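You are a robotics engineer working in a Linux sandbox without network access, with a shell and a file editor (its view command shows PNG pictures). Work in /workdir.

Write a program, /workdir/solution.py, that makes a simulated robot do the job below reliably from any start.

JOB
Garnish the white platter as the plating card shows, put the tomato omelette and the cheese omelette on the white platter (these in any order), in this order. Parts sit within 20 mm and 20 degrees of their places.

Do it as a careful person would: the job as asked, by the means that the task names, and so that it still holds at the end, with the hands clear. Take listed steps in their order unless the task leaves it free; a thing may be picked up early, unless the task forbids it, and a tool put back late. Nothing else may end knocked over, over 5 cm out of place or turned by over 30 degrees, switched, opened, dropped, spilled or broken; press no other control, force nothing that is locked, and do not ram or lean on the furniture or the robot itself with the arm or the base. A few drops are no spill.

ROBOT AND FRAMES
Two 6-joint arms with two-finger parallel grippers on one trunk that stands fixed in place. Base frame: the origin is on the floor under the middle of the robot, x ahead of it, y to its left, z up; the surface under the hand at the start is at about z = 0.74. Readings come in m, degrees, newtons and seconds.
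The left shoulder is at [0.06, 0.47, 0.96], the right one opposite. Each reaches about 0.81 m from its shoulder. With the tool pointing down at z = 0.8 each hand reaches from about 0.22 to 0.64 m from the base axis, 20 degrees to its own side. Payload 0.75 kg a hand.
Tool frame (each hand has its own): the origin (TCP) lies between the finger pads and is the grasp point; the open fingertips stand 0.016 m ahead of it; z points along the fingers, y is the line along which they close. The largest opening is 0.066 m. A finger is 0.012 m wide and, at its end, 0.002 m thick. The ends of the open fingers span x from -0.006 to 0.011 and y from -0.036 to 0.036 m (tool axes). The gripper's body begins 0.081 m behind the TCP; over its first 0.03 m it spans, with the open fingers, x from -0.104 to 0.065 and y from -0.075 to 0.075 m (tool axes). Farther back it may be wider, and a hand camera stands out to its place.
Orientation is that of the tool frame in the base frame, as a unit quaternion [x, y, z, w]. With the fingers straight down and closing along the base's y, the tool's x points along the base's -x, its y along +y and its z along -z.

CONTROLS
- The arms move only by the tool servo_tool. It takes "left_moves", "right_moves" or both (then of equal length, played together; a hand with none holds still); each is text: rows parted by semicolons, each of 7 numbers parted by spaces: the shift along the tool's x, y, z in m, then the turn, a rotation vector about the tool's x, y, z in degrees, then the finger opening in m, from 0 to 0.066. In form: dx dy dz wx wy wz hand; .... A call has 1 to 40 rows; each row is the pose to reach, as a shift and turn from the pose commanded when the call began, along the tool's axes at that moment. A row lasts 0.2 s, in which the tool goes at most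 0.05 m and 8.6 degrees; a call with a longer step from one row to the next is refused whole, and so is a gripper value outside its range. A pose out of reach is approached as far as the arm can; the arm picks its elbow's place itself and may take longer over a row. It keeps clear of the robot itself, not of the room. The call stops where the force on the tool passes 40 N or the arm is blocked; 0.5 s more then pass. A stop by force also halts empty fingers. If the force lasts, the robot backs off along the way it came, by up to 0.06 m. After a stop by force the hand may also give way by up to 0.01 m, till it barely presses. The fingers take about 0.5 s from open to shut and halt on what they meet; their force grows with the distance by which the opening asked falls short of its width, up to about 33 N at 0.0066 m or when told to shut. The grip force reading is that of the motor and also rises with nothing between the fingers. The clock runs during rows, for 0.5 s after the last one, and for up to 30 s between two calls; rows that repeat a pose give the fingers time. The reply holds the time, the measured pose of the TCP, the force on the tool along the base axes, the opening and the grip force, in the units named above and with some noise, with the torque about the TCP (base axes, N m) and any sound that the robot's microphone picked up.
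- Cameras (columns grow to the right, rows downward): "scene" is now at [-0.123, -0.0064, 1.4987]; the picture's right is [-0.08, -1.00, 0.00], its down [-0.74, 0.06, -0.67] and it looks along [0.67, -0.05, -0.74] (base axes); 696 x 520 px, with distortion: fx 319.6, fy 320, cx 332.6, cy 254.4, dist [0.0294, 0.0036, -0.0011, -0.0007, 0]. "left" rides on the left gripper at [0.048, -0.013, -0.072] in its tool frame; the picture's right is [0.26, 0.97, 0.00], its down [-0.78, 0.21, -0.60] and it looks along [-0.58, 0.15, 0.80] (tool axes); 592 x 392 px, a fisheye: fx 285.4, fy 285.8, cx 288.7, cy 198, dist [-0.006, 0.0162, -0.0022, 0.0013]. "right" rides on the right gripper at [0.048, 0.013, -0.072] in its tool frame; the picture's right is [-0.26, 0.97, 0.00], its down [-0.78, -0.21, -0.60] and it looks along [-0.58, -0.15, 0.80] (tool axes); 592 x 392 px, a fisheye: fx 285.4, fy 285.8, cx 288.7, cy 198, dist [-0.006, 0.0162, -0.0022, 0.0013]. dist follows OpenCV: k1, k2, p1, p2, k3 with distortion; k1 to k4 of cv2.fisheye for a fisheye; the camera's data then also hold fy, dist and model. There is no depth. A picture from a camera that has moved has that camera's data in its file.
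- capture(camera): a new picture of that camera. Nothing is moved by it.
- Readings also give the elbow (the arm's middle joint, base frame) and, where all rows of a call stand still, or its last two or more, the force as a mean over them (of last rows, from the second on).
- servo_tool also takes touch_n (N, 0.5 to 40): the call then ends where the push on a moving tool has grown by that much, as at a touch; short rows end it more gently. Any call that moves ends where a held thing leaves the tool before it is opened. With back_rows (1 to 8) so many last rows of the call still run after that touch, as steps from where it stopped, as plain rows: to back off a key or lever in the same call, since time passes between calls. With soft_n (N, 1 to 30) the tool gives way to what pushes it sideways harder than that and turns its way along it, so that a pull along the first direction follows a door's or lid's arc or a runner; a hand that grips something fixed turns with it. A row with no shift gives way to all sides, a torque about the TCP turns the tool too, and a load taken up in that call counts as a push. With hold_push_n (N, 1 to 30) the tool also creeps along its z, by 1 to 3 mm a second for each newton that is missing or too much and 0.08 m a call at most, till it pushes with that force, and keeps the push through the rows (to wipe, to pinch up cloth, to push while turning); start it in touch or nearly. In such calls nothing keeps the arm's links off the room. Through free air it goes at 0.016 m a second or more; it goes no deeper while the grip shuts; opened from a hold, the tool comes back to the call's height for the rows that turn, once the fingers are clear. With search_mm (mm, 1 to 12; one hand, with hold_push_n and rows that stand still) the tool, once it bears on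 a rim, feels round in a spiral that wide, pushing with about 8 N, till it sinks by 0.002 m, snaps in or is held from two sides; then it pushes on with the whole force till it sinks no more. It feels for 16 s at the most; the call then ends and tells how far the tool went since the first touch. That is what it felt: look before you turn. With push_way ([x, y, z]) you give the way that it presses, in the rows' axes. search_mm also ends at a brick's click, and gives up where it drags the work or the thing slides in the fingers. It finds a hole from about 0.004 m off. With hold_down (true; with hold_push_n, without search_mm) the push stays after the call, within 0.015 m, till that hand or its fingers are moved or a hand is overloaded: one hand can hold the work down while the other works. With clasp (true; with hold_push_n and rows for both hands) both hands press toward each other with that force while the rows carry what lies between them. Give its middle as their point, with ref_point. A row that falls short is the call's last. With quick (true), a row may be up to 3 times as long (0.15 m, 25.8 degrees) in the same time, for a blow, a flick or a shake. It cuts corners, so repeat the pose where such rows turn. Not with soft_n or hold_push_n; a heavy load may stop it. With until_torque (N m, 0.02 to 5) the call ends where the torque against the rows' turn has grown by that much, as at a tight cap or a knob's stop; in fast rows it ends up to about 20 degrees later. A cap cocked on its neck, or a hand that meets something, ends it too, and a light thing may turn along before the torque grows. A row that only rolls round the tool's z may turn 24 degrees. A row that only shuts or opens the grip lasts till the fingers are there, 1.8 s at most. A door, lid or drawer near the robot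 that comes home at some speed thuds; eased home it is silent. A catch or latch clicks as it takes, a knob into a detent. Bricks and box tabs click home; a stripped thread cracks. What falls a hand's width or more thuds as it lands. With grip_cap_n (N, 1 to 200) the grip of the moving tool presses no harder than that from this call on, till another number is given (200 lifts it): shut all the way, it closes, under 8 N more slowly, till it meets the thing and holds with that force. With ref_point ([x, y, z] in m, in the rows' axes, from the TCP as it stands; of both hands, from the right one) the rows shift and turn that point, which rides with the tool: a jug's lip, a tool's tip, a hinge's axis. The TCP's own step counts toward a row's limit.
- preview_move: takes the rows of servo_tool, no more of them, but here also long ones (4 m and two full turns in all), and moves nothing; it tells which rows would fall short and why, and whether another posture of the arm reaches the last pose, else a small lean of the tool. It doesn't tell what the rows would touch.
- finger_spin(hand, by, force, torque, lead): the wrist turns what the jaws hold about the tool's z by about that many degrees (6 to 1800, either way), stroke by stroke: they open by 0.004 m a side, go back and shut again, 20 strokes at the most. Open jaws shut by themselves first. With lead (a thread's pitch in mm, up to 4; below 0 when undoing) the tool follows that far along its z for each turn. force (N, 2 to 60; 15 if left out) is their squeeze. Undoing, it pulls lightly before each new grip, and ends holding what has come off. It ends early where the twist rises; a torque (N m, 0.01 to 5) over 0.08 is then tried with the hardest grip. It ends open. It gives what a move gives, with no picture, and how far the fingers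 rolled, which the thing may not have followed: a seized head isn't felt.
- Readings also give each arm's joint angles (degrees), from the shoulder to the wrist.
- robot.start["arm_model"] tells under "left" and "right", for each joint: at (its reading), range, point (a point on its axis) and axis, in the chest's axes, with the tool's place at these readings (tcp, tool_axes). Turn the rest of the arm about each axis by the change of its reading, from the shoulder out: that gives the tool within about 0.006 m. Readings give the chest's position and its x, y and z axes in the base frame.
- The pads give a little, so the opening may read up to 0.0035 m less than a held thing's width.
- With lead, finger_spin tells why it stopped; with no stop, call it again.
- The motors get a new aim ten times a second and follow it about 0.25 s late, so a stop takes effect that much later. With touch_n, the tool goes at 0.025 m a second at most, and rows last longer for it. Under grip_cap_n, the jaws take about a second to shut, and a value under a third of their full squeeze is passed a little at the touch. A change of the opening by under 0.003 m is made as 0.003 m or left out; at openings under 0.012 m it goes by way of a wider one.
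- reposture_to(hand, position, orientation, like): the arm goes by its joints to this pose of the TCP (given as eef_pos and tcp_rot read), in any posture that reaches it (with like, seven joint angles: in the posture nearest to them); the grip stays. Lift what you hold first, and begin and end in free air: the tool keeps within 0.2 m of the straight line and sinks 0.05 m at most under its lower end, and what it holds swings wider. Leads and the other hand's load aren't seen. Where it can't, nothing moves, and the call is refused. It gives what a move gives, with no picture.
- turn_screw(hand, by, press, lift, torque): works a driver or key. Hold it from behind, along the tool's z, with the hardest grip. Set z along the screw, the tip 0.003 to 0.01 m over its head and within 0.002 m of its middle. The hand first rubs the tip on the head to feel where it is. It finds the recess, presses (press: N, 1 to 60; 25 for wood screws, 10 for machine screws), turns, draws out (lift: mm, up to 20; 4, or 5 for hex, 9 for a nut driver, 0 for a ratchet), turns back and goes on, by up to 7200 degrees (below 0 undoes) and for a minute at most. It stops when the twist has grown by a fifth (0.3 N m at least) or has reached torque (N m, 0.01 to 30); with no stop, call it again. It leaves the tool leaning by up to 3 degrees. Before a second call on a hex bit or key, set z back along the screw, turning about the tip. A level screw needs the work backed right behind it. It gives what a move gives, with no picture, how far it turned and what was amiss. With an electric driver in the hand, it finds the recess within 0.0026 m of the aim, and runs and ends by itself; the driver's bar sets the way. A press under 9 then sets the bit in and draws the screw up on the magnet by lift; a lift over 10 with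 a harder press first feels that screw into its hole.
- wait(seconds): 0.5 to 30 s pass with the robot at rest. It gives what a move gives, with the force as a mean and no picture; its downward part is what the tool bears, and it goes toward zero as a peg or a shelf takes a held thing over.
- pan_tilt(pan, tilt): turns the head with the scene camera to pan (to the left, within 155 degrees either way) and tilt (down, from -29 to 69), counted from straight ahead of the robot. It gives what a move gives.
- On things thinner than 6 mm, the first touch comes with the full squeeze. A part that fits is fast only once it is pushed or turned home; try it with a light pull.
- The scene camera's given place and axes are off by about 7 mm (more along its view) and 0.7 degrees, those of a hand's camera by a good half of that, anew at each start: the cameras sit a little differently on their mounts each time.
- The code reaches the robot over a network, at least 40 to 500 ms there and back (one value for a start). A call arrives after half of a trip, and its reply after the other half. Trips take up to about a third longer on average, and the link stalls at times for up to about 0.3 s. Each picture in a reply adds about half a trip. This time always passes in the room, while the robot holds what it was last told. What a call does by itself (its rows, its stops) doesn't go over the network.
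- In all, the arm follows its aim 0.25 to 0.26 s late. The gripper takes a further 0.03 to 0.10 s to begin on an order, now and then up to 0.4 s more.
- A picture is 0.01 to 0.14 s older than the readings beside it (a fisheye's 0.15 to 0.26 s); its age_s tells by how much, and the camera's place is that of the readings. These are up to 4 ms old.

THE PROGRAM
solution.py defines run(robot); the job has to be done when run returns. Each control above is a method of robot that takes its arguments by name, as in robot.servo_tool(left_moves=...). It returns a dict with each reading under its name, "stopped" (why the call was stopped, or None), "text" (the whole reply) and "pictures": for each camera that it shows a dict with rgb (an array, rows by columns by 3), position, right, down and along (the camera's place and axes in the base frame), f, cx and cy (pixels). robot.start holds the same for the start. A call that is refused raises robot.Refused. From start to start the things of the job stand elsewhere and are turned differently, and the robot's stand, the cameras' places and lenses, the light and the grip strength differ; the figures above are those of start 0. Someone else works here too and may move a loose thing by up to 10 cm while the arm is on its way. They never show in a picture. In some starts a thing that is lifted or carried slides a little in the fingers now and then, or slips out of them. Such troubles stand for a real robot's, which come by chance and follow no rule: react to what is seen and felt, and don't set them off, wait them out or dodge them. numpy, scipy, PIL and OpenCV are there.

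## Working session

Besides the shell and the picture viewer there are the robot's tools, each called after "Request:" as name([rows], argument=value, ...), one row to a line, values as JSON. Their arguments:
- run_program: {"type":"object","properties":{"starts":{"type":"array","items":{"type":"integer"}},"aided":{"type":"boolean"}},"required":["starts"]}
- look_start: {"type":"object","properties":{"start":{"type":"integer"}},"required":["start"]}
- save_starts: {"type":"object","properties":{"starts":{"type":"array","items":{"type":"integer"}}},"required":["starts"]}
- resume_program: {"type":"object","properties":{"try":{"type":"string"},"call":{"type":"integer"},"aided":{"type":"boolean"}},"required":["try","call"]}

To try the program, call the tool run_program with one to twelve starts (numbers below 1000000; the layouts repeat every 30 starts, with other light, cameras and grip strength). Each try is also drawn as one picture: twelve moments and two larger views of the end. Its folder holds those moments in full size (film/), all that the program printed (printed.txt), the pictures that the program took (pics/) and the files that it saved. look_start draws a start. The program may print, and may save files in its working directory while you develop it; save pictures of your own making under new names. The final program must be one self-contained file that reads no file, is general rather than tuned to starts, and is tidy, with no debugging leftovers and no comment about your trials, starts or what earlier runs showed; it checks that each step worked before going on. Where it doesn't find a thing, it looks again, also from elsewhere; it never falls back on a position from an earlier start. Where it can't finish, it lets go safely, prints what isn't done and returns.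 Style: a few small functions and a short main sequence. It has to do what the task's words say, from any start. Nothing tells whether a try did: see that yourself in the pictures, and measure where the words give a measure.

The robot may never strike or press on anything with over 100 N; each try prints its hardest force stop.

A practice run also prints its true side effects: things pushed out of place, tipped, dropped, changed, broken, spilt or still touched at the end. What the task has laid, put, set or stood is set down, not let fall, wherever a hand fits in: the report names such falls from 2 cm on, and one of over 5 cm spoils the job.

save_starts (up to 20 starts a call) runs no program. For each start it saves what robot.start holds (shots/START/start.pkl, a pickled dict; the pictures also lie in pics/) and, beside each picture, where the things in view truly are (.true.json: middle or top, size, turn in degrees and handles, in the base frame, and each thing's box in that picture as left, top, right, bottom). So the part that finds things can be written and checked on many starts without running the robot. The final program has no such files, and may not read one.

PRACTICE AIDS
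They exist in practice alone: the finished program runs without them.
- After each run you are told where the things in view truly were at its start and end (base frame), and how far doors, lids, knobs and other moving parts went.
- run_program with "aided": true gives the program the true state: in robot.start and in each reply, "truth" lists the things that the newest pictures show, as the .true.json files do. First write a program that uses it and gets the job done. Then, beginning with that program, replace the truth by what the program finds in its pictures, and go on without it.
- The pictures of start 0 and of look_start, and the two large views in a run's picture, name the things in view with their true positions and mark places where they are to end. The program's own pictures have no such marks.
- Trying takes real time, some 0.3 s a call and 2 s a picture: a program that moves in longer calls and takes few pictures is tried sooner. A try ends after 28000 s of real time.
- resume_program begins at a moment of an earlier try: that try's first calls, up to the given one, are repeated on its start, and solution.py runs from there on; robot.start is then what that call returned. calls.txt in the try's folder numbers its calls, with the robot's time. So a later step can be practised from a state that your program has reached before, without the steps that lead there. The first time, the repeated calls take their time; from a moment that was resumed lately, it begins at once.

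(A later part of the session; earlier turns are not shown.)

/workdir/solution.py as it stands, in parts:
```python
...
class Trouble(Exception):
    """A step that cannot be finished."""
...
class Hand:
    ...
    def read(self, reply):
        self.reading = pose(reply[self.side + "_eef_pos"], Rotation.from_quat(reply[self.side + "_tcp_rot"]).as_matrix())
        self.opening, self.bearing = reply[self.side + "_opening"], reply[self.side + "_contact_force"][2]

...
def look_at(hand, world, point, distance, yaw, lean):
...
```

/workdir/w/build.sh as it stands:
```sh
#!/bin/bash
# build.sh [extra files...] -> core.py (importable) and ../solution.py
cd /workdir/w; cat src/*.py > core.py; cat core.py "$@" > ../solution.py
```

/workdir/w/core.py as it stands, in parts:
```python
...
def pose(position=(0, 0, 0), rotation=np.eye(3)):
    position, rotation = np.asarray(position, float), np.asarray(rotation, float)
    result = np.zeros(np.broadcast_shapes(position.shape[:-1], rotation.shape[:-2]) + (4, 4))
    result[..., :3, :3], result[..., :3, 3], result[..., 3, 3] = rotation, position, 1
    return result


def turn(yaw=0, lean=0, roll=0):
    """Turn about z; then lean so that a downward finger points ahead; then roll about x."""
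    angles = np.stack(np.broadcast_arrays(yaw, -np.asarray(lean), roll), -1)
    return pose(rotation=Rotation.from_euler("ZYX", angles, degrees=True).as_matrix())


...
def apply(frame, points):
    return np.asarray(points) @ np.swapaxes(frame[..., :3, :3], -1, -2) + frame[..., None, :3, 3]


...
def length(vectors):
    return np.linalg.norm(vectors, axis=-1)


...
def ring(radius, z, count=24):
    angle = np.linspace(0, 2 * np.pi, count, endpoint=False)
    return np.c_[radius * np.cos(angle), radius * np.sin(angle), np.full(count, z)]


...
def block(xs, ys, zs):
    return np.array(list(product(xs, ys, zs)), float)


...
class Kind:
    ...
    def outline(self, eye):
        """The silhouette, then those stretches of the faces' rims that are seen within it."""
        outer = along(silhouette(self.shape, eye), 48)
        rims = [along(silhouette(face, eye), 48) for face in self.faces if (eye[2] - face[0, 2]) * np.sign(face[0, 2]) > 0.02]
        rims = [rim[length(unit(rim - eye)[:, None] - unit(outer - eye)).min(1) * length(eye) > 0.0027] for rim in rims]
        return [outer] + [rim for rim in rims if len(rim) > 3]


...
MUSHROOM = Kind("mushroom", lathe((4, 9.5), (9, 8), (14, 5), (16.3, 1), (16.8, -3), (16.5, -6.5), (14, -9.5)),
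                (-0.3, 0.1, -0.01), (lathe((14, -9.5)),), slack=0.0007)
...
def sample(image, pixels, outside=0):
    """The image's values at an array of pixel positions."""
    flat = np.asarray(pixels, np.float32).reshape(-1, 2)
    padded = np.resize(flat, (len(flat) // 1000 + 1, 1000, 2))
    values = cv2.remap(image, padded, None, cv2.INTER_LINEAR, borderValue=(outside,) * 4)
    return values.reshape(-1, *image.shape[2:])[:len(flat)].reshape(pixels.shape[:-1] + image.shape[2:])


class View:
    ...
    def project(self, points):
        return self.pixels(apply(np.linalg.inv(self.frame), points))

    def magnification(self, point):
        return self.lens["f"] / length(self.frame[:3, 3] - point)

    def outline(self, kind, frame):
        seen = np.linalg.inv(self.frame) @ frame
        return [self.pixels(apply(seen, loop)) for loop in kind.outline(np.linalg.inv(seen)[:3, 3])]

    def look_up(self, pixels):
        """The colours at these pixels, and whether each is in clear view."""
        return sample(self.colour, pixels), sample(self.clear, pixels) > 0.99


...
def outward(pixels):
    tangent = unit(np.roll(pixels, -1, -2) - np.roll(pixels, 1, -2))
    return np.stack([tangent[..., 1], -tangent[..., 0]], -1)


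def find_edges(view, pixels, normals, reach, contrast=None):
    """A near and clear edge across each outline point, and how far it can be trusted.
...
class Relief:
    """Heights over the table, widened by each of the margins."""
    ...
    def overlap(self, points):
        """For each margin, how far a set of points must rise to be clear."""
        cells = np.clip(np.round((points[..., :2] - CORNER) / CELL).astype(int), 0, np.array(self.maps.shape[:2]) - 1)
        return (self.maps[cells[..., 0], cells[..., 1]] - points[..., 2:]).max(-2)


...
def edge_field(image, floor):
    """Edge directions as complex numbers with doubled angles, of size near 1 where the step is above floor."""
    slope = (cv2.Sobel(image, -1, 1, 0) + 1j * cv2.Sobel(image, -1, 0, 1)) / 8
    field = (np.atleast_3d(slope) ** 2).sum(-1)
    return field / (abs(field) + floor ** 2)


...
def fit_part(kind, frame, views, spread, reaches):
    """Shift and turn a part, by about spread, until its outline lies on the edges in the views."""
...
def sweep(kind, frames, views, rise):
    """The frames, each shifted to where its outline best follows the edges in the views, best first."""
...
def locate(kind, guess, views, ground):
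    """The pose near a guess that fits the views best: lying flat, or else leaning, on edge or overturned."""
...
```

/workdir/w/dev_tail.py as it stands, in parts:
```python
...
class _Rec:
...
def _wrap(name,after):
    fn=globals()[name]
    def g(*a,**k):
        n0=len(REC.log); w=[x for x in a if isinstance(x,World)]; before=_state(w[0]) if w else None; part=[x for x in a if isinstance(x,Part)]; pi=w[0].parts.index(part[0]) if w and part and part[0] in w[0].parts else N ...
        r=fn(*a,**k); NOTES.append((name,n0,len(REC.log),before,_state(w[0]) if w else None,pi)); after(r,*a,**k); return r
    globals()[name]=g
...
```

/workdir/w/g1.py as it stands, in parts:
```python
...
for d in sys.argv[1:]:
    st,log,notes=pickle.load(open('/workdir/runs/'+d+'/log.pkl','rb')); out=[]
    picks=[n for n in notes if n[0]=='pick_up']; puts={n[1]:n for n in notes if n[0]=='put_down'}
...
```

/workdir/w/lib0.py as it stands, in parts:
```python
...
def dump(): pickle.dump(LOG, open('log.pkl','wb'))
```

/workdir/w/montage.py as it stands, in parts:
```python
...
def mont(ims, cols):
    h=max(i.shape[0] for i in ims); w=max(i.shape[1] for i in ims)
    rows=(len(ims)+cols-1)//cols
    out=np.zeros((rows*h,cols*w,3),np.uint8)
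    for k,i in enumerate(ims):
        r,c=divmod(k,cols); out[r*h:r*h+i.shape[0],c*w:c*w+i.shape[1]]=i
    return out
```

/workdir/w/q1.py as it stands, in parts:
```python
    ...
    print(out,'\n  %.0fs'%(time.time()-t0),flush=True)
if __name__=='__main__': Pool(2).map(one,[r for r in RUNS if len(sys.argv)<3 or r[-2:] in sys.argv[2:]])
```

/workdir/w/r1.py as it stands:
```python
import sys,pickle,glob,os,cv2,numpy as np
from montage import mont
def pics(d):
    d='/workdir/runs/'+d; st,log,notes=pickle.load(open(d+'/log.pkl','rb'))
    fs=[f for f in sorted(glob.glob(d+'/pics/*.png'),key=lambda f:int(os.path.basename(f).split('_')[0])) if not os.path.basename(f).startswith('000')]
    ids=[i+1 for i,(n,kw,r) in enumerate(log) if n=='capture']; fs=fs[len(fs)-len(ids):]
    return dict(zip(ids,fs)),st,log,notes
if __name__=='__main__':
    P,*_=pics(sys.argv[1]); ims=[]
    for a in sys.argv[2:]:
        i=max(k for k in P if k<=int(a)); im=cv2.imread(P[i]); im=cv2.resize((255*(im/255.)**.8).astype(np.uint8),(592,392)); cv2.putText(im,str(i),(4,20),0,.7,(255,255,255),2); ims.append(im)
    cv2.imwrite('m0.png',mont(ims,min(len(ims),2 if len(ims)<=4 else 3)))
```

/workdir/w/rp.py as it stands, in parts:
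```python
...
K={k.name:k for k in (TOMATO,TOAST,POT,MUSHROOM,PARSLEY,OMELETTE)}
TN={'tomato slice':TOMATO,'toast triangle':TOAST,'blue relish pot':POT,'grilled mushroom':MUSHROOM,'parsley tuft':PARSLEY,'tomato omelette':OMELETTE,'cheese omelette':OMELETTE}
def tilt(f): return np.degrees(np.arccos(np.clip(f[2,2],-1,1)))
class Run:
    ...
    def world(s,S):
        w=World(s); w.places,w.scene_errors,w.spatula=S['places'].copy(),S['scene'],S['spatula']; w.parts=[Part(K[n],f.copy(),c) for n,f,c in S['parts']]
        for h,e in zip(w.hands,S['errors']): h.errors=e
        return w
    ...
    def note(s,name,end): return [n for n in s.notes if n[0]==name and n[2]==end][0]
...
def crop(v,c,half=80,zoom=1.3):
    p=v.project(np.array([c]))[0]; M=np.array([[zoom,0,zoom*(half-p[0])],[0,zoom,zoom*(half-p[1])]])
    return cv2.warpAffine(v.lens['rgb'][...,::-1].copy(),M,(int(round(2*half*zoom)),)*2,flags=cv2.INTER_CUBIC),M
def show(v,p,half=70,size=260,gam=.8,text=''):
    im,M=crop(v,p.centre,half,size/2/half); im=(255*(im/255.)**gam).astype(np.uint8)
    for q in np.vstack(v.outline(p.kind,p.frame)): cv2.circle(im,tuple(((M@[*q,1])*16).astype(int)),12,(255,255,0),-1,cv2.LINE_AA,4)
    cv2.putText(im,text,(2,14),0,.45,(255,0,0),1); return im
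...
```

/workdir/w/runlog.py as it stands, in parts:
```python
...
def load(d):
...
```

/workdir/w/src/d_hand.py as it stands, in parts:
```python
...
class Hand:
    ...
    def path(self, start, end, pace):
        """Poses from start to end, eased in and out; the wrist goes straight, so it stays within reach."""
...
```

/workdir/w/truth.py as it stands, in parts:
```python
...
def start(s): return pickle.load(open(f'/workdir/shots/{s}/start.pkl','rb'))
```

```bash
cd /workdir/w; cat > m1.py <<'E'
from rp import *
import pickle,os
def collect(d):
    f='/tmp/M_%s.pkl'%d
    if os.path.exists(f): return pickle.load(open(f,'rb'))
    R=Run(d); out=[]
    for x in R.notes:
        if x[0]=='inspect' and x[3]['parts'][x[5]][0]=='mushroom':
            w,vs,p=R.case(x); q=R.world(x[4]).parts[x[5]]
            T=[t for t in R.log[x[2]-1][2].get('truth',[]) if t['name']=='grilled mushroom']
            if not T: continue
            t=min(T,key=lambda t:length(t['centre']-q.centre))
            if length(t['centre']-q.centre)>.025: continue
            out.append((d,x[2],t['tilt']))
    pickle.dump(out,open(f,'wb')); return out
_R={}
def case(c):
    d,end,t=c
    if d not in _R: _R.clear(); _R[d]=Run(d)
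    R=_R[d]; x=R.note('inspect',end); w,vs,p=R.case(x); return w,vs,p,R.world(x[4]).parts[x[5]]
def crease(frame,views,floor):
    """best coherent rim within the silhouette"""
    ways=np.vstack([[0,180,0],block(range(0,360,15),range(115,175,7),[0])]); steps=np.arange(-.003,.0031,.001); shifts=block(steps,steps,steps[::2]+.0)
    frames=pose(frame[:3,3])@turn(*ways.T); sc=np.zeros((len(frames),len(shifts))); cnt=np.zeros(len(frames)); c=frame[:3,3]
    for v in views:
        field=edge_field(v.colour*[1,2,2],floor); inside=cv2.fillConvexPoly(np.zeros(field.shape),v.outline(MUSHROOM,frame)[0].round().astype(np.int32),1)
        k=int(.0022*v.magnification(c))*2+1; inside=cv2.erode(inside,cv2.getStructuringElement(cv2.MORPH_ELLIPSE,(k,k))); field=field*inside
        field=cv2.GaussianBlur(np.dstack([field.real,field.imag]),(0,0),.7); off=v.project(c+shifts)-v.project(c[None])
        px=v.project(apply(frames,ring(.014,-.0095,48))); ac=(outward(px)@[1,1j])**2
        for i in range(len(frames)): sc[i]+=sample(field,px[i]+off[:,None]).reshape(len(shifts),-1)@ac[i].view(float)
    i=np.unravel_index(sc.argmax(),sc.shape); return sc.max()/48/len(views),ways[i[0],1]
def one(c):
    w,vs,p,q=case(c); return c,[crease(q.frame,vs,f) for f in (.01,.02,.03)]
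if __name__=='__main__':
    runs=sorted(d for d in os.listdir('/workdir/runs') if d[:3] in('013','014','018'))
    C=sum(map(collect,runs),[]); print(len(C))
    res=Pool(2).map(one,C,chunksize=6)
    for c,r in res:
        if c[2]>90: print(c,np.round(r,2).tolist())
    A=np.array([[x[0] for x in r] for c,r in res if c[2]<90]); print(np.percentile(A,[0,50,90,98,100],axis=0).round(2))
E
time python m1.py
```

```text
117
('018_start84', 241, 134) [[0.48, 129.0], [0.42, 129.0], [0.36, 129.0]]
('018_start89', 309, 147) [[0.35, 122.0], [0.3, 122.0], [0.26, 129.0]]
('018_start89', 335, 180) [[0.44, 171.0], [0.41, 171.0], [0.38, 171.0]]
[[0.29 0.24 0.21]
 [0.38 0.34 0.29]
 [0.45 0.41 0.36]
 [0.48 0.44 0.4 ]
 [0.5  0.46 0.41]]
real	0m31.134s
user	0m52.873s
sys	0m2.738s
```

```bash
cd /workdir/w; cat > m2.py <<'E'
from m1 import *
runs=sorted(d for d in os.listdir('/workdir/runs') if d[:3] in('013','014','018')); C=sum(map(collect,runs),[])
sel=[c for c in C if c[2]>90]+[c for c in C if c[2]<90][::13]; ims=[]
for c in sel:
    w,vs,p,q=case(c)
    for v in vs:
        col=v.colour*[1,2,2]; g=np.sqrt(((cv2.Sobel(col,-1,1,0)/8)**2+(cv2.Sobel(col,-1,0,1)/8)**2).sum(-1))
        _,M=crop(v,q.centre,48,2); im=cv2.cvtColor(cv2.warpAffine(np.clip(g/.06*255,0,255).astype(np.uint8),M,(192,192)),cv2.COLOR_GRAY2BGR)
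        for pt in v.outline(MUSHROOM,q.frame)[0]: cv2.circle(im,tuple((M@[*pt,1]).round().astype(int)),1,(0,0,255),-1)
        cv2.putText(im,'%s %d'%(c[0][-2:],c[2]),(2,14),0,.5,(0,255,0),1); ims.append(im)
cv2.imwrite('m0.png',mont(ims,6))
E
python m2.py
```

```text
(no output)
```

View /workdir/w/m0.png

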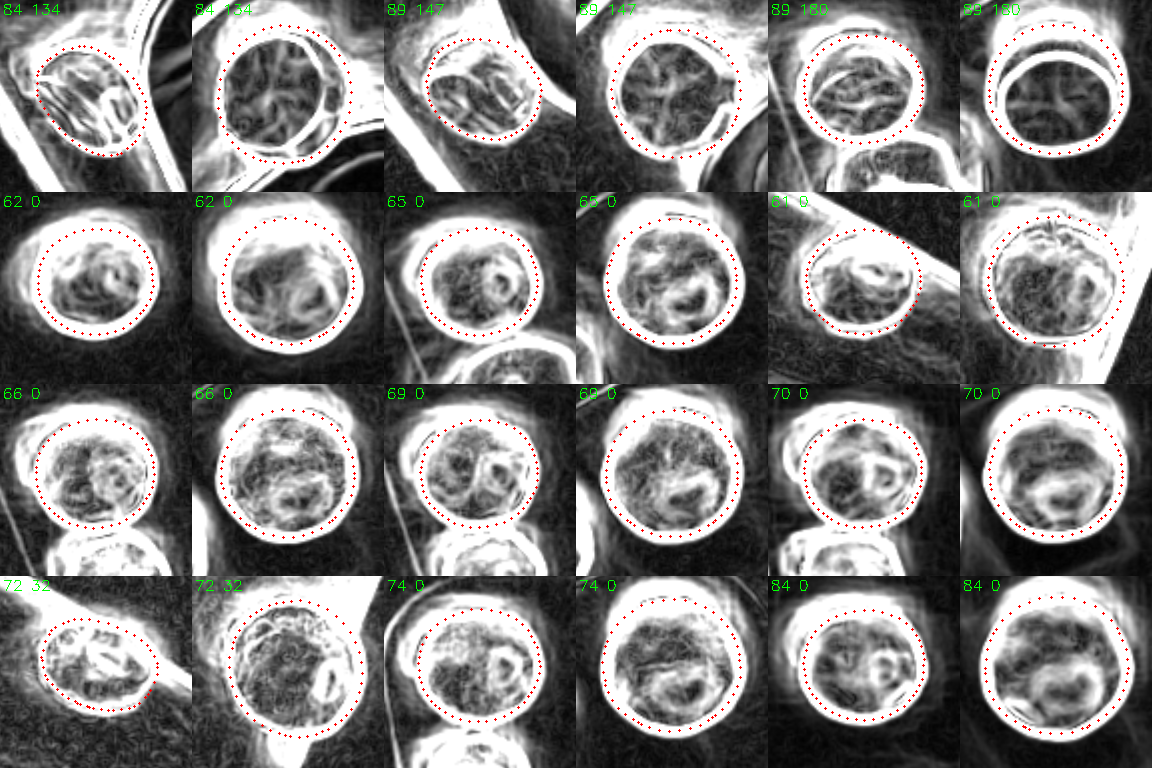

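```bash
cd /workdir/w; cat > m3.py <<'E'
from m1 import *
def crease2(frame,views,sig,floor,inset):
    ways=np.vstack([[0,180,0],block(range(0,360,15),range(115,175,7),[0])]); steps=np.arange(-.003,.0031,.001); shifts=block(steps,steps,steps[::2]+.0)
    frames=pose(frame[:3,3])@turn(*ways.T); sc=np.zeros((len(frames),len(shifts))); c=frame[:3,3]
    for v in views:
        inside=cv2.fillConvexPoly(np.zeros(v.clear.shape,np.float32),v.outline(MUSHROOM,frame)[0].round().astype(np.int32),1)
        k=int(inset*v.magnification(c))*2+1; inside=cv2.erode(inside,cv2.getStructuringElement(cv2.MORPH_ELLIPSE,(k,k)))
        col=(v.colour*[1,2,2]).astype(np.float32); G=np.concatenate([cv2.Sobel(col,-1,1,0),cv2.Sobel(col,-1,0,1)],-1)/8
        smooth=np.dstack([cv2.GaussianBlur(G[...,i]*inside,(0,0),sig) for i in range(6)])/(cv2.GaussianBlur(inside,(0,0),sig)+1e-6)[...,None]
        D=G-smooth; z=((D[...,:3]+1j*D[...,3:])**2).sum(-1); field=z/(abs(z)+floor**2)*inside*(length(G)>length(smooth))
        field=cv2.GaussianBlur(np.dstack([field.real,field.imag]),(0,0),.7); off=v.project(c+shifts)-v.project(c[None])
        px=v.project(apply(frames,ring(.014,-.0095,48))); ac=(outward(px)@[1,1j])**2
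        for i in range(len(frames)): sc[i]+=sample(field,px[i]+off[:,None]).reshape(len(shifts),-1)@ac[i].view(float)
    i=np.unravel_index(sc.argmax(),sc.shape); return sc.max()/48/len(views),ways[i[0],1]
def one(c):
    w,vs,p,q=case(c); return c,[crease2(q.frame,vs,*f) for f in ((2,.015,.0022),(3,.02,.0022),(2,.015,.003),(3,.02,.003))]
if __name__=='__main__':
    runs=sorted(d for d in os.listdir('/workdir/runs') if d[:3] in('013','014','018'))
    C=sum(map(collect,runs),[]); print(len(C))
    res=Pool(2).map(one,C,chunksize=6)
    for c,r in res:
        if c[2]>90: print(c,np.round(r,2).tolist())
    A=np.array([[x[0] for x in r] for c,r in res if c[2]<90]); print(np.percentile(A,[0,50,90,98,100],axis=0).round(2))
E
time python m3.py
```

```text
117
('018_start84', 241, 134) [[0.3, 129.0], [0.31, 129.0], [0.26, 122.0], [0.26, 122.0]]
('018_start89', 309, 147) [[0.2, 136.0], [0.21, 136.0], [0.15, 129.0], [0.16, 129.0]]
('018_start89', 335, 180) [[0.3, 171.0], [0.31, 171.0], [0.2, 164.0], [0.2, 164.0]]
[[0.09 0.1  0.05 0.05]
 [0.18 0.2  0.07 0.08]
 [0.23 0.24 0.09 0.1 ]
 [0.25 0.26 0.1  0.12]
 [0.27 0.28 0.11 0.13]]
real	0m40.726s
user	1m16.421s
sys	0m1.994s
```

```bash
cd /workdir/w; cat > m4.py <<'E'
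from m1 import *
def parts_of(kind,frame,views):
    outer,inner=[],[]
    for view in views:
        slack=0.6+kind.slack*view.magnification(frame[:3,3])
        for index,pixels in enumerate(view.outline(kind,frame)):
            edges,trust=find_edges(view,pixels,outward(pixels),round(1+1.5*slack)); hits=trust*np.exp(-(length(edges-pixels)/slack)**2/2)
            (inner if index else outer).extend(hits[view.look_up(pixels)[1]])
    return np.mean(outer),np.mean(inner) if inner else 0,len(inner)
def fit(kind,guess,views,ground,tilts,sp):
    nearby=ground.heights[length(ground.grid[...,:2]-guess[:2,3])<0.012+length(kind.shape).max()]; low,rise=nearby.min(),min(np.ptp(nearby),0.016)
    scale=max(v.magnification(guess[:3,3]) for v in views)/1000
    turns=[turn(w,t) for w,t,_ in block(range(0,360,30 if len(tilts)>1 else 360),tilts,[0])]
    starts=[pose((*guess[:2,3],low-apply(e,kind.shape)[:,2].min()))@e for e in turns]; starts=sweep(kind,starts,views,rise)[:5]
    return max((fit_part(kind,s,views,[.01,.01,.002+rise/4,sp,sp,15],np.round(2+scale*np.array([3,2,1,0]))) for s in starts),key=lambda p:p.score),rise
def one(c):
    w,vs,p,q=case(c); g=Relief(w,without=p); out=[]
    for tilts,sp in (((0,),.01),((15,30,45),12),((125,140,155),6),((180,),.01)):
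        f,rise=fit(MUSHROOM,q.frame,vs,g,tilts,sp); out.append([f.score,*parts_of(MUSHROOM,f.frame,vs),tilt(f.frame),g.overlap(apply(f.frame,MUSHROOM.shape))[0]*1000])
    return c,np.array(out),rise
if __name__=='__main__':
    runs=sorted(d for d in os.listdir('/workdir/runs') if d[:3] in('013','014','018'))
    C=sum(map(collect,runs),[]); res=Pool(2).map(one,C,chunksize=6); pickle.dump(res,open('/tmp/m4.pkl','wb'))
    np.set_printoptions(suppress=True,linewidth=200)
    for c,r,rise in res:
        if c[2]>5: print(c,r.round(2).tolist())
    N=np.array([r for c,r,_ in res if c[2]<5])
    for i in (1,2,3): print(i,'score-flat',np.percentile(N[:,i,0]-N[:,0,0],[0,50,90,98,100]).round(2),'outer',np.percentile(N[:,i,1]-N[:,0,1],[0,50,90,98,100]).round(2),'inner',np.percentile(N[:,i,2],[0,50,90,100]).round(2))
E
time python m4.py
```

```text
('014_start60', 306, 31) [[0.74, 0.74, 0.0, 0.0, 0.0, 6.35], [0.91, 0.91, 0.0, 0.0, 33.86, 0.14], [0.9, 0.86, 0.49, 38.0, 153.29, 5.01], [0.73, 0.7, 0.43, 40.0, 180.0, 12.02]]
('018_start72', 242, 47) [[0.78, 0.78, 0.0, 0.0, 0.0, 4.83], [0.91, 0.91, 0.0, 0.0, 46.08, 9.02], [0.88, 0.88, 0.33, 26.0, 138.14, 12.43], [0.74, 0.74, 0.29, 40.0, 180.0, 10.25]]
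('018_start72', 290, 32) [[0.7, 0.7, 0.0, 0.0, 0.0, 6.86], [0.89, 0.89, 0.0, 0.0, 37.17, -0.38], [0.85, 0.84, 0.36, 36.0, 139.45, 5.28], [0.75, 0.69, 0.6, 40.0, 180.0, 11.92]]
('018_start84', 241, 134) [[0.67, 0.67, 0.0, 0.0, 0.0, -11.44], [0.86, 0.86, 0.0, 0.0, 41.52, -0.68], [0.95, 0.86, 0.79, 38.0, 131.54, -1.06], [0.62, 0.64, 0.2, 40.0, 180.0, -4.74]]
('018_start89', 309, 147) [[0.77, 0.77, 0.0, 0.0, 0.0, 10.34], [0.87, 0.87, 0.0, 0.0, 23.27, 6.92], [0.92, 0.86, 0.59, 38.0, 157.12, 9.77], [0.75, 0.77, 0.2, 40.0, 180.0, 11.04]]
('018_start89', 335, 180) [[0.82, 0.82, 0.0, 0.0, 0.0, -4.5], [0.86, 0.86, 0.0, 0.0, 7.58, -3.12], [0.78, 0.75, 0.47, 37.0, 158.24, 2.16], [0.9, 0.82, 0.67, 41.0, 180.0, 0.69]]
1 score-flat [-0.03  0.02  0.07  0.08  0.11] outer [-0.03  0.02  0.07  0.08  0.11] inner [0. 0. 0. 0.]
2 score-flat [-0.22 -0.04  0.02  0.06  0.09] outer [-0.27 -0.07 -0.01  0.02  0.08] inner [0.13 0.45 0.58 0.7 ]
3 score-flat [-0.24 -0.01  0.04  0.07  0.08] outer [-0.26 -0.01  0.02  0.04  0.06] inner [0.1  0.33 0.48 0.61]
real	0m35.003s
user	1m4.662s
sys	0m3.452s
```

```bash
cd /workdir/w; cat > x2_tail.py <<'E'

def _around(world,part):
    hand=world.hands[1]; bearing=np.degrees(np.arctan2(*(part.centre-hand.shoulder)[1::-1]))
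    return [look_at(hand,world,part.centre,d,bearing+y,l) for d,y,l in ((.07,-90,15),(.085,-35,20),(.07,0,35),(.06,35,10),(.07,90,15))]
_wrap('_around',lambda *a:None)
def serve(world,step):
    for p in world.parts:
        if p.kind is MUSHROOM: _around(world,p)
    raise Trouble('end')
def undone(w,s): return s[:1]
E
./build.sh dev_tail.py x2_tail.py; python -c "import ast;ast.parse(open('../solution.py').read())"
```

```text
(no output)
```

Request:
run_program(starts=[114,144,119,149,179,102,90], aided=true)

```text
start 114: the program ran to its end; ended at 142 s after 70 calls; force stops 0; side effects: none; picture: runs/019_start114/film.png
truly, at the start (base frame, m): white platter middle [0.502, -0.06, 0.748], turned -86.0 degrees; tomato slice middle [0.527, -0.303, 0.758], turned 65.0 degrees; tomato slice middle [0.473, -0.445, 0.758], turned 129.0 degrees; tomato slice middle [0.401, -0.445, 0.758], turned 13.0 degrees; tomato slice middle [0.619, -0.297, 0.758], turned 38.0 degrees; grilled mushroom middle [0.426, -0.241, 0.753], turned -1.0 degrees; grilled mushroom middle [0.421, -0.531, 0.75], turned 160.0 degrees; grilled mushroom middle [0.409, -0.333, 0.762], turned 55.0 degrees; toast triangle middle [0.497, -0.53, 0.747], turned 111.0 degrees; toast triangle middle [0.623, -0.376, 0.759], turned 171.0 degrees; blue relish pot middle [0.658, -0.51, 0.753], turned 96.0 degrees; parsley tuft middle [0.741, -0.457, 0.751], turned -166.0 degrees; tomato omelette middle [0.555, 0.296, 0.787]; white platter top [0.502, -0.06, 0.746], turned -86.0 degrees; cheese omelette middle [0.555, 0.193, 0.788]; green garnish board middle [0.555, -0.375, 0.746], turned -90.0 degrees
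truly, at the end (base frame, m): white platter middle [0.502, -0.06, 0.748], turned -86.0 degrees; tomato slice middle [0.527, -0.303, 0.758], turned 65.0 degrees; tomato slice middle [0.473, -0.445, 0.758], turned 129.0 degrees; tomato slice middle [0.401, -0.445, 0.758], turned 13.0 degrees; tomato slice middle [0.619, -0.297, 0.758], turned 38.0 degrees; grilled mushroom middle [0.426, -0.241, 0.753], turned -1.0 degrees; grilled mushroom middle [0.421, -0.531, 0.75], turned 160.0 degrees; grilled mushroom middle [0.409, -0.333, 0.762], turned 55.0 degrees; toast triangle middle [0.497, -0.53, 0.747], turned 111.0 degrees; toast triangle middle [0.623, -0.376, 0.759], turned 171.0 degrees; blue relish pot middle [0.658, -0.51, 0.753], turned 96.0 degrees; parsley tuft middle [0.741, -0.457, 0.751], turned -166.0 degrees; tomato omelette middle [0.555, 0.296, 0.787]; white platter top [0.502, -0.06, 0.746], turned -86.0 degrees; cheese omelette middle [0.555, 0.193, 0.788]; stoneware mixing bowl middle [0.52, 0.65, 0.945], turned 90.0 degrees
truly, parts that move: omelette iron lid turns from 0 (shut) to 104 (open) degrees: 104 at the start, 104 to 104 on the way, 104 at the end
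Stopped: end
Not in place: tomato slice
calls 70 {'survey': 1, 'pick_up': 0, 'put_down': 0} 133s

start 144: the program ran to its end; ended at 140 s after 70 calls; force stops 0; side effects: none; picture: runs/019_start144/film.png
truly, at the start (base frame, m): white platter middle [0.502, -0.06, 0.748], turned -86.0 degrees; tomato slice middle [0.527, -0.303, 0.758], turned 65.0 degrees; tomato slice middle [0.473, -0.445, 0.758], turned 129.0 degrees; tomato slice middle [0.401, -0.445, 0.758], turned 13.0 degrees; tomato slice middle [0.619, -0.297, 0.758], turned 38.0 degrees; grilled mushroom middle [0.426, -0.241, 0.753], turned -1.0 degrees; grilled mushroom middle [0.421, -0.531, 0.75], turned 160.0 degrees; grilled mushroom middle [0.409, -0.333, 0.762], turned 55.0 degrees; toast triangle middle [0.497, -0.53, 0.747], turned 111.0 degrees; toast triangle middle [0.623, -0.376, 0.759], turned 171.0 degrees; blue relish pot middle [0.658, -0.51, 0.753], turned 96.0 degrees; parsley tuft middle [0.741, -0.457, 0.751], turned -166.0 degrees; tomato omelette middle [0.555, 0.296, 0.787]; white platter top [0.502, -0.06, 0.746], turned -86.0 degrees; cheese omelette middle [0.555, 0.193, 0.788]; green garnish board middle [0.555, -0.375, 0.746], turned -90.0 degrees
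truly, at the end (base frame, m): white platter middle [0.502, -0.06, 0.748], turned -86.0 degrees; tomato slice middle [0.527, -0.303, 0.758], turned 65.0 degrees; tomato slice middle [0.473, -0.445, 0.758], turned 129.0 degrees; tomato slice middle [0.401, -0.445, 0.758], turned 13.0 degrees; tomato slice middle [0.619, -0.297, 0.758], turned 38.0 degrees; grilled mushroom middle [0.426, -0.241, 0.753], turned -1.0 degrees; grilled mushroom middle [0.421, -0.531, 0.75], turned 160.0 degrees; grilled mushroom middle [0.409, -0.333, 0.762], turned 55.0 degrees; toast triangle middle [0.497, -0.53, 0.747], turned 111.0 degrees; toast triangle middle [0.623, -0.376, 0.759], turned 171.0 degrees; blue relish pot middle [0.658, -0.51, 0.753], turned 96.0 degrees; parsley tuft middle [0.741, -0.457, 0.751], turned -166.0 degrees; tomato omelette middle [0.555, 0.296, 0.787]; white platter top [0.502, -0.06, 0.746], turned -86.0 degrees; cheese omelette middle [0.555, 0.193, 0.788]; stoneware mixing bowl middle [0.52, 0.65, 0.945], turned 90.0 degrees
truly, parts that move: omelette iron lid turns from 0 (shut) to 104 (open) degrees: 104 at the start, 104 to 104 on the way, 104 at the end
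Stopped: end
Not in place: tomato slice
calls 70 {'survey': 1, 'pick_up': 0, 'put_down': 0} 140s

start 119: the program ran to its end; ended at 124 s after 70 calls; force stops 0; side effects: none; picture: runs/019_start119/film.png
truly, at the start (base frame, m): white platter middle [0.457, -0.055, 0.748], turned -94.0 degrees; tomato slice middle [0.331, -0.414, 0.753], turned 4.0 degrees; tomato slice middle [0.422, -0.373, 0.758], turned 133.0 degrees; tomato slice middle [0.386, -0.484, 0.756], turned -68.0 degrees; tomato slice middle [0.614, -0.543, 0.746], turned 104.0 degrees; grilled mushroom middle [0.64, -0.146, 0.762], turned -91.0 degrees; grilled mushroom middle [0.537, -0.238, 0.752], turned 171.0 degrees; grilled mushroom middle [0.531, -0.497, 0.75], turned -163.0 degrees; toast triangle middle [0.549, -0.328, 0.759], turned -169.0 degrees; toast triangle middle [0.701, -0.416, 0.747], turned 86.0 degrees; blue relish pot middle [0.578, -0.43, 0.765], turned 176.0 degrees; parsley tuft middle [0.648, -0.299, 0.763], turned -70.0 degrees; tomato omelette middle [0.505, 0.296, 0.787]; white platter top [0.457, -0.055, 0.746], turned -94.0 degrees; cheese omelette middle [0.505, 0.193, 0.788]; green garnish board middle [0.505, -0.375, 0.746], turned -90.0 degrees
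truly, at the end (base frame, m): white platter middle [0.457, -0.055, 0.748], turned -94.0 degrees; tomato slice middle [0.331, -0.414, 0.753], turned 4.0 degrees; tomato slice middle [0.422, -0.373, 0.758], turned 133.0 degrees; tomato slice middle [0.386, -0.484, 0.756], turned -68.0 degrees; tomato slice middle [0.614, -0.543, 0.746], turned 104.0 degrees; grilled mushroom middle [0.64, -0.146, 0.762], turned -91.0 degrees; grilled mushroom middle [0.537, -0.238, 0.752], turned 171.0 degrees; grilled mushroom middle [0.531, -0.497, 0.75], turned -163.0 degrees; toast triangle middle [0.549, -0.328, 0.759], turned -169.0 degrees; toast triangle middle [0.701, -0.416, 0.747], turned 86.0 degrees; blue relish pot middle [0.578, -0.43, 0.765], turned 176.0 degrees; parsley tuft middle [0.648, -0.299, 0.763], turned -70.0 degrees; tomato omelette middle [0.505, 0.296, 0.787]; white platter top [0.457, -0.055, 0.746], turned -94.0 degrees; cheese omelette middle [0.505, 0.193, 0.788]; stoneware mixing bowl middle [0.47, 0.65, 0.945], turned 90.0 degrees
truly, parts that move: omelette iron lid turns from 0 (shut) to 104 (open) degrees: 104 at the start, 104 to 104 on the way, 104 at the end
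Stopped: end
Not in place: tomato slice
calls 70 {'survey': 1, 'pick_up': 0, 'put_down': 0} 135s

start 149: the program ran to its end; ended at 139 s after 70 calls; force stops 0; side effects: none; picture: runs/019_start149/film.png
truly, at the start (base frame, m): white platter middle [0.457, -0.055, 0.748], turned -94.0 degrees; tomato slice middle [0.331, -0.414, 0.753], turned 4.0 degrees; tomato slice middle [0.422, -0.373, 0.758], turned 133.0 degrees; tomato slice middle [0.386, -0.484, 0.756], turned -68.0 degrees; tomato slice middle [0.614, -0.543, 0.746], turned 104.0 degrees; grilled mushroom middle [0.64, -0.146, 0.762], turned -91.0 degrees; grilled mushroom middle [0.537, -0.238, 0.752], turned 171.0 degrees; grilled mushroom middle [0.531, -0.497, 0.75], turned -163.0 degrees; toast triangle middle [0.549, -0.328, 0.759], turned -169.0 degrees; toast triangle middle [0.701, -0.416, 0.747], turned 86.0 degrees; blue relish pot middle [0.578, -0.43, 0.765], turned 176.0 degrees; parsley tuft middle [0.648, -0.299, 0.763], turned -70.0 degrees; tomato omelette middle [0.505, 0.296, 0.787]; white platter top [0.457, -0.055, 0.746], turned -94.0 degrees; cheese omelette middle [0.505, 0.193, 0.788]; green garnish board middle [0.505, -0.375, 0.746], turned -90.0 degrees
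truly, at the end (base frame, m): white platter middle [0.457, -0.055, 0.748], turned -94.0 degrees; tomato slice middle [0.331, -0.414, 0.753], turned 4.0 degrees; tomato slice middle [0.422, -0.373, 0.758], turned 133.0 degrees; tomato slice middle [0.386, -0.484, 0.756], turned -68.0 degrees; tomato slice middle [0.614, -0.543, 0.746], turned 104.0 degrees; grilled mushroom middle [0.64, -0.146, 0.762], turned -91.0 degrees; grilled mushroom middle [0.537, -0.238, 0.752], turned 171.0 degrees; grilled mushroom middle [0.531, -0.497, 0.75], turned -163.0 degrees; toast triangle middle [0.549, -0.328, 0.759], turned -169.0 degrees; toast triangle middle [0.701, -0.416, 0.747], turned 86.0 degrees; blue relish pot middle [0.578, -0.43, 0.765], turned 176.0 degrees; parsley tuft middle [0.648, -0.299, 0.763], turned -70.0 degrees; tomato omelette middle [0.505, 0.296, 0.787]; white platter top [0.457, -0.055, 0.746], turned -94.0 degrees; cheese omelette middle [0.505, 0.193, 0.788]; stoneware mixing bowl middle [0.47, 0.65, 0.945], turned 90.0 degrees
truly, parts that move: omelette iron lid turns from 0 (shut) to 104 (open) degrees: 104 at the start, 104 to 104 on the way, 104 at the end
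Stopped: end
Not in place: tomato slice
calls 70 {'survey': 1, 'pick_up': 0, 'put_down': 0} 143s

start 179: the program ran to its end; ended at 135 s after 70 calls; force stops 0; side effects: none; picture: runs/019_start179/film.png
truly, at the start (base frame, m): white platter middle [0.457, -0.055, 0.748], turned -94.0 degrees; tomato slice middle [0.332, -0.414, 0.753], turned 4.0 degrees; tomato slice middle [0.422, -0.373, 0.758], turned 133.0 degrees; tomato slice middle [0.386, -0.484, 0.756], turned -68.0 degrees; tomato slice middle [0.614, -0.543, 0.746], turned 104.0 degrees; grilled mushroom middle [0.64, -0.146, 0.762], turned -91.0 degrees; grilled mushroom middle [0.537, -0.238, 0.752], turned 171.0 degrees; grilled mushroom middle [0.531, -0.497, 0.75], turned -163.0 degrees; toast triangle middle [0.549, -0.328, 0.759], turned -169.0 degrees; toast triangle middle [0.701, -0.416, 0.747], turned 86.0 degrees; blue relish pot middle [0.578, -0.43, 0.765], turned 176.0 degrees; parsley tuft middle [0.648, -0.299, 0.763], turned -70.0 degrees; tomato omelette middle [0.505, 0.297, 0.787]; white platter top [0.457, -0.055, 0.746], turned -94.0 degrees; cheese omelette middle [0.505, 0.193, 0.788]; omelette iron lid middle [0.609, 0.245, 0.876], turned to 104.0 degrees (shut 0.0, open 104.0)
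truly, at the end (base frame, m): white platter middle [0.457, -0.055, 0.748], turned -94.0 degrees; tomato slice middle [0.332, -0.414, 0.753], turned 4.0 degrees; tomato slice middle [0.422, -0.373, 0.758], turned 133.0 degrees; tomato slice middle [0.386, -0.484, 0.756], turned -68.0 degrees; tomato slice middle [0.614, -0.543, 0.746], turned 104.0 degrees; grilled mushroom middle [0.64, -0.146, 0.762], turned -91.0 degrees; grilled mushroom middle [0.537, -0.238, 0.752], turned 171.0 degrees; grilled mushroom middle [0.531, -0.497, 0.75], turned -163.0 degrees; toast triangle middle [0.549, -0.328, 0.759], turned -169.0 degrees; toast triangle middle [0.701, -0.416, 0.747], turned 86.0 degrees; blue relish pot middle [0.578, -0.43, 0.765], turned 176.0 degrees; parsley tuft middle [0.648, -0.299, 0.763], turned -70.0 degrees; tomato omelette middle [0.505, 0.297, 0.787]; white platter top [0.457, -0.055, 0.746], turned -94.0 degrees; cheese omelette middle [0.505, 0.193, 0.788]; stoneware mixing bowl middle [0.47, 0.65, 0.945], turned 90.0 degrees
truly, parts that move: omelette iron lid turns from 0 (shut) to 104 (open) degrees: 104 at the start, 104 to 104 on the way, 104 at the end
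Stopped: end
Not in place: tomato slice
calls 70 {'survey': 1, 'pick_up': 0, 'put_down': 0} 134s

start 102: the program ran to its end; ended at 129 s after 70 calls; force stops 0; side effects: none; picture: runs/019_start102/film.png
truly, at the start (base frame, m): white platter middle [0.411, -0.078, 0.748], turned -91.0 degrees; tomato slice middle [0.414, -0.528, 0.746], turned 75.0 degrees; tomato slice middle [0.389, -0.323, 0.758], turned 49.0 degrees; tomato slice middle [0.347, -0.525, 0.746], turned -3.0 degrees; tomato slice middle [0.392, -0.453, 0.758], turned -47.0 degrees; grilled mushroom middle [0.577, -0.144, 0.756], turned -156.0 degrees; grilled mushroom middle [0.583, -0.373, 0.762], turned 99.0 degrees; grilled mushroom middle [0.572, -0.492, 0.755], turned 54.0 degrees; toast triangle middle [0.475, -0.33, 0.759], turned -82.0 degrees; toast triangle middle [0.497, -0.541, 0.747], turned 142.0 degrees; blue relish pot middle [0.549, -0.302, 0.765], turned -128.0 degrees; parsley tuft middle [0.602, -0.209, 0.751], turned 133.0 degrees; tomato omelette middle [0.455, 0.296, 0.787]; white platter top [0.411, -0.078, 0.746], turned -91.0 degrees; cheese omelette middle [0.455, 0.193, 0.788]; green garnish board middle [0.455, -0.375, 0.746], turned -90.0 degrees
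truly, at the end (base frame, m): white platter middle [0.411, -0.078, 0.748], turned -91.0 degrees; tomato slice middle [0.414, -0.528, 0.746], turned 75.0 degrees; tomato slice middle [0.389, -0.323, 0.758], turned 49.0 degrees; tomato slice middle [0.347, -0.525, 0.746], turned -3.0 degrees; tomato slice middle [0.392, -0.453, 0.758], turned -47.0 degrees; grilled mushroom middle [0.577, -0.144, 0.756], turned -156.0 degrees; grilled mushroom middle [0.583, -0.373, 0.762], turned 99.0 degrees; grilled mushroom middle [0.572, -0.492, 0.755], turned 54.0 degrees; toast triangle middle [0.475, -0.33, 0.759], turned -82.0 degrees; toast triangle middle [0.497, -0.541, 0.747], turned 142.0 degrees; blue relish pot middle [0.549, -0.302, 0.765], turned -128.0 degrees; parsley tuft middle [0.602, -0.209, 0.751], turned 133.0 degrees; tomato omelette middle [0.455, 0.296, 0.787]; white platter top [0.411, -0.078, 0.746], turned -91.0 degrees; cheese omelette middle [0.455, 0.193, 0.788]; stoneware mixing bowl middle [0.42, 0.65, 0.945], turned 90.0 degrees
truly, parts that move: omelette iron lid turns from 0 (shut) to 104 (open) degrees: 104 at the start, 104 to 104 on the way, 104 at the end
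Stopped: end
Not in place: tomato slice
calls 70 {'survey': 1, 'pick_up': 0, 'put_down': 0} 130s

start 90: the program ran to its end; ended at 138 s after 70 calls; force stops 0; side effects: none; picture: runs/019_start90/film.png
truly, at the start (base frame, m): white platter middle [0.511, -0.075, 0.748], turned -88.0 degrees; tomato slice middle [0.403, -0.294, 0.758], turned 80.0 degrees; tomato slice middle [0.435, -0.541, 0.746], turned 120.0 degrees; tomato slice middle [0.507, -0.385, 0.758], turned 140.0 degrees; tomato slice middle [0.503, -0.307, 0.758], turned -70.0 degrees; grilled mushroom middle [0.498, -0.454, 0.762], turned 28.0 degrees; grilled mushroom middle [0.672, -0.418, 0.762], turned 164.0 degrees; grilled mushroom middle [0.64, -0.493, 0.755], turned -148.0 degrees; toast triangle middle [0.592, -0.321, 0.759], turned -100.0 degrees; toast triangle middle [0.418, -0.39, 0.759], turned -161.0 degrees; blue relish pot middle [0.715, -0.513, 0.753], turned 85.0 degrees; parsley tuft middle [0.775, -0.396, 0.751], turned -32.0 degrees; tomato omelette middle [0.555, 0.296, 0.787]; white platter top [0.511, -0.075, 0.746], turned -88.0 degrees; cheese omelette middle [0.555, 0.193, 0.788]; green garnish board middle [0.555, -0.375, 0.746], turned -90.0 degrees
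truly, at the end (base frame, m): white platter middle [0.511, -0.075, 0.748], turned -88.0 degrees; tomato slice middle [0.403, -0.294, 0.758], turned 80.0 degrees; tomato slice middle [0.435, -0.541, 0.746], turned 120.0 degrees; tomato slice middle [0.507, -0.385, 0.758], turned 140.0 degrees; tomato slice middle [0.503, -0.307, 0.758], turned -70.0 degrees; grilled mushroom middle [0.498, -0.454, 0.762], turned 28.0 degrees; grilled mushroom middle [0.672, -0.418, 0.762], turned 164.0 degrees; grilled mushroom middle [0.64, -0.493, 0.755], turned -148.0 degrees; toast triangle middle [0.592, -0.321, 0.759], turned -100.0 degrees; toast triangle middle [0.418, -0.39, 0.759], turned -161.0 degrees; blue relish pot middle [0.715, -0.513, 0.753], turned 85.0 degrees; parsley tuft middle [0.775, -0.396, 0.751], turned -32.0 degrees; tomato omelette middle [0.555, 0.296, 0.787]; white platter top [0.511, -0.075, 0.746], turned -88.0 degrees; cheese omelette middle [0.555, 0.193, 0.788]; stoneware mixing bowl middle [0.52, 0.65, 0.945], turned 90.0 degrees
truly, parts that move: omelette iron lid turns from 0 (shut) to 104 (open) degrees: 104 at the start, 104 to 104 on the way, 104 at the end
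Stopped: end
Not in place: tomato slice
calls 70 {'survey': 1, 'pick_up': 0, 'put_down': 0} 135s
```

```bash
cd /workdir/w; cat > m5.py <<'E'
from m3 import *
def cases():
    out=[]
    for d in sorted(x for x in os.listdir('/workdir/runs') if x[:3]=='019'):
        R=Run(d); T=[t for t in R.start['truth'] if t['name']=='grilled mushroom']
        for x in R.notes:
            if x[0]=='_around':
                c=x[3]['parts'][x[5]][1][:3,3]; t=min(T,key=lambda t:length(t['centre']-c)); out.append((d,x[2],t['tilt'],round(length(t['centre']-c)*1000)))
    return out
def case5(c):
    R=Run(c[0]); w,vs,p=R.case(R.note('_around',c[1])); return w,vs,p
def one(c):
    w,vs,p=case5(c); g=Relief(w,without=p); q=locate(MUSHROOM,p.frame,vs[1::2],g); ims=[]
    for v in vs:
        im=show(v,q,52,156,.75,'%s %d'%(c[0][-3:],c[2])); ims.append(im)
    return c,tilt(q.frame),[crease2(q.frame,s,2.5,.018,.003) for s in (vs[1::2],vs[1:4],vs,[vs[0],vs[2],vs[4]])],ims
if __name__=='__main__':
    res=Pool(2).map(one,cases())
    for c,t,r,_ in res: print(c,'%.0f'%t,np.round(r,2).tolist())
    cv2.imwrite('m0.png',mont(sum([ims for c,t,r,ims in res if c[2]>40],[]),5))
E
python m5.py
```

```text
('019_start102', 49, 0, 3) 0 [[0.07, 136.0], [0.08, 136.0], [0.05, 136.0], [0.07, 122.0]]
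('019_start102', 59, 32, 3) 35 [[0.08, 171.0], [0.07, 171.0], [0.06, 171.0], [0.07, 157.0]]
('019_start102', 69, 47, 3) 44 [[0.08, 164.0], [0.08, 150.0], [0.06, 122.0], [0.07, 129.0]]
('019_start114', 49, 0, 4) 0 [[0.06, 136.0], [0.06, 129.0], [0.05, 129.0], [0.06, 136.0]]
('019_start114', 59, 0, 3) 0 [[0.06, 129.0], [0.06, 150.0], [0.06, 150.0], [0.07, 150.0]]
('019_start114', 69, 133, 7) 132 [[0.22, 122.0], [0.23, 136.0], [0.23, 129.0], [0.25, 122.0]]
('019_start119', 49, 0, 7) 0 [[0.11, 115.0], [0.09, 150.0], [0.1, 122.0], [0.11, 129.0]]
('019_start119', 59, 1, 6) 0 [[0.08, 129.0], [0.06, 129.0], [0.05, 129.0], [0.05, 129.0]]
('019_start119', 69, 142, 9) 142 [[0.25, 129.0], [0.24, 136.0], [0.22, 136.0], [0.23, 129.0]]
('019_start144', 49, 0, 3) 0 [[0.08, 136.0], [0.06, 129.0], [0.07, 122.0], [0.1, 122.0]]
('019_start144', 59, 0, 3) 0 [[0.06, 150.0], [0.06, 150.0], [0.05, 122.0], [0.07, 122.0]]
('019_start144', 69, 133, 6) 45 [[0.18, 143.0], [0.19, 136.0], [0.19, 136.0], [0.2, 136.0]]
('019_start149', 49, 0, 8) 20 [[0.07, 115.0], [0.07, 129.0], [0.07, 122.0], [0.1, 129.0]]
('019_start149', 59, 142, 10) 26 [[0.18, 129.0], [0.18, 136.0], [0.18, 136.0], [0.21, 136.0]]
('019_start149', 69, 1, 6) 0 [[0.08, 129.0], [0.07, 129.0], [0.05, 136.0], [0.07, 129.0]]
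('019_start179', 49, 0, 8) 10 [[0.1, 136.0], [0.09, 129.0], [0.09, 129.0], [0.1, 129.0]]
('019_start179', 59, 142, 9) 26 [[0.15, 129.0], [0.16, 143.0], [0.15, 122.0], [0.17, 136.0]]
('019_start179', 69, 1, 5) 9 [[0.08, 129.0], [0.05, 129.0], [0.04, 129.0], [0.05, 136.0]]
('019_start90', 49, 0, 4) 0 [[0.06, 129.0], [0.07, 115.0], [0.06, 122.0], [0.08, 122.0]]
('019_start90', 59, 0, 4) 0 [[0.06, 115.0], [0.06, 150.0], [0.06, 129.0], [0.07, 129.0]]
('019_start90', 69, 31, 4) 34 [[0.08, 157.0], [0.06, 157.0], [0.06, 171.0], [0.07, 150.0]]
```

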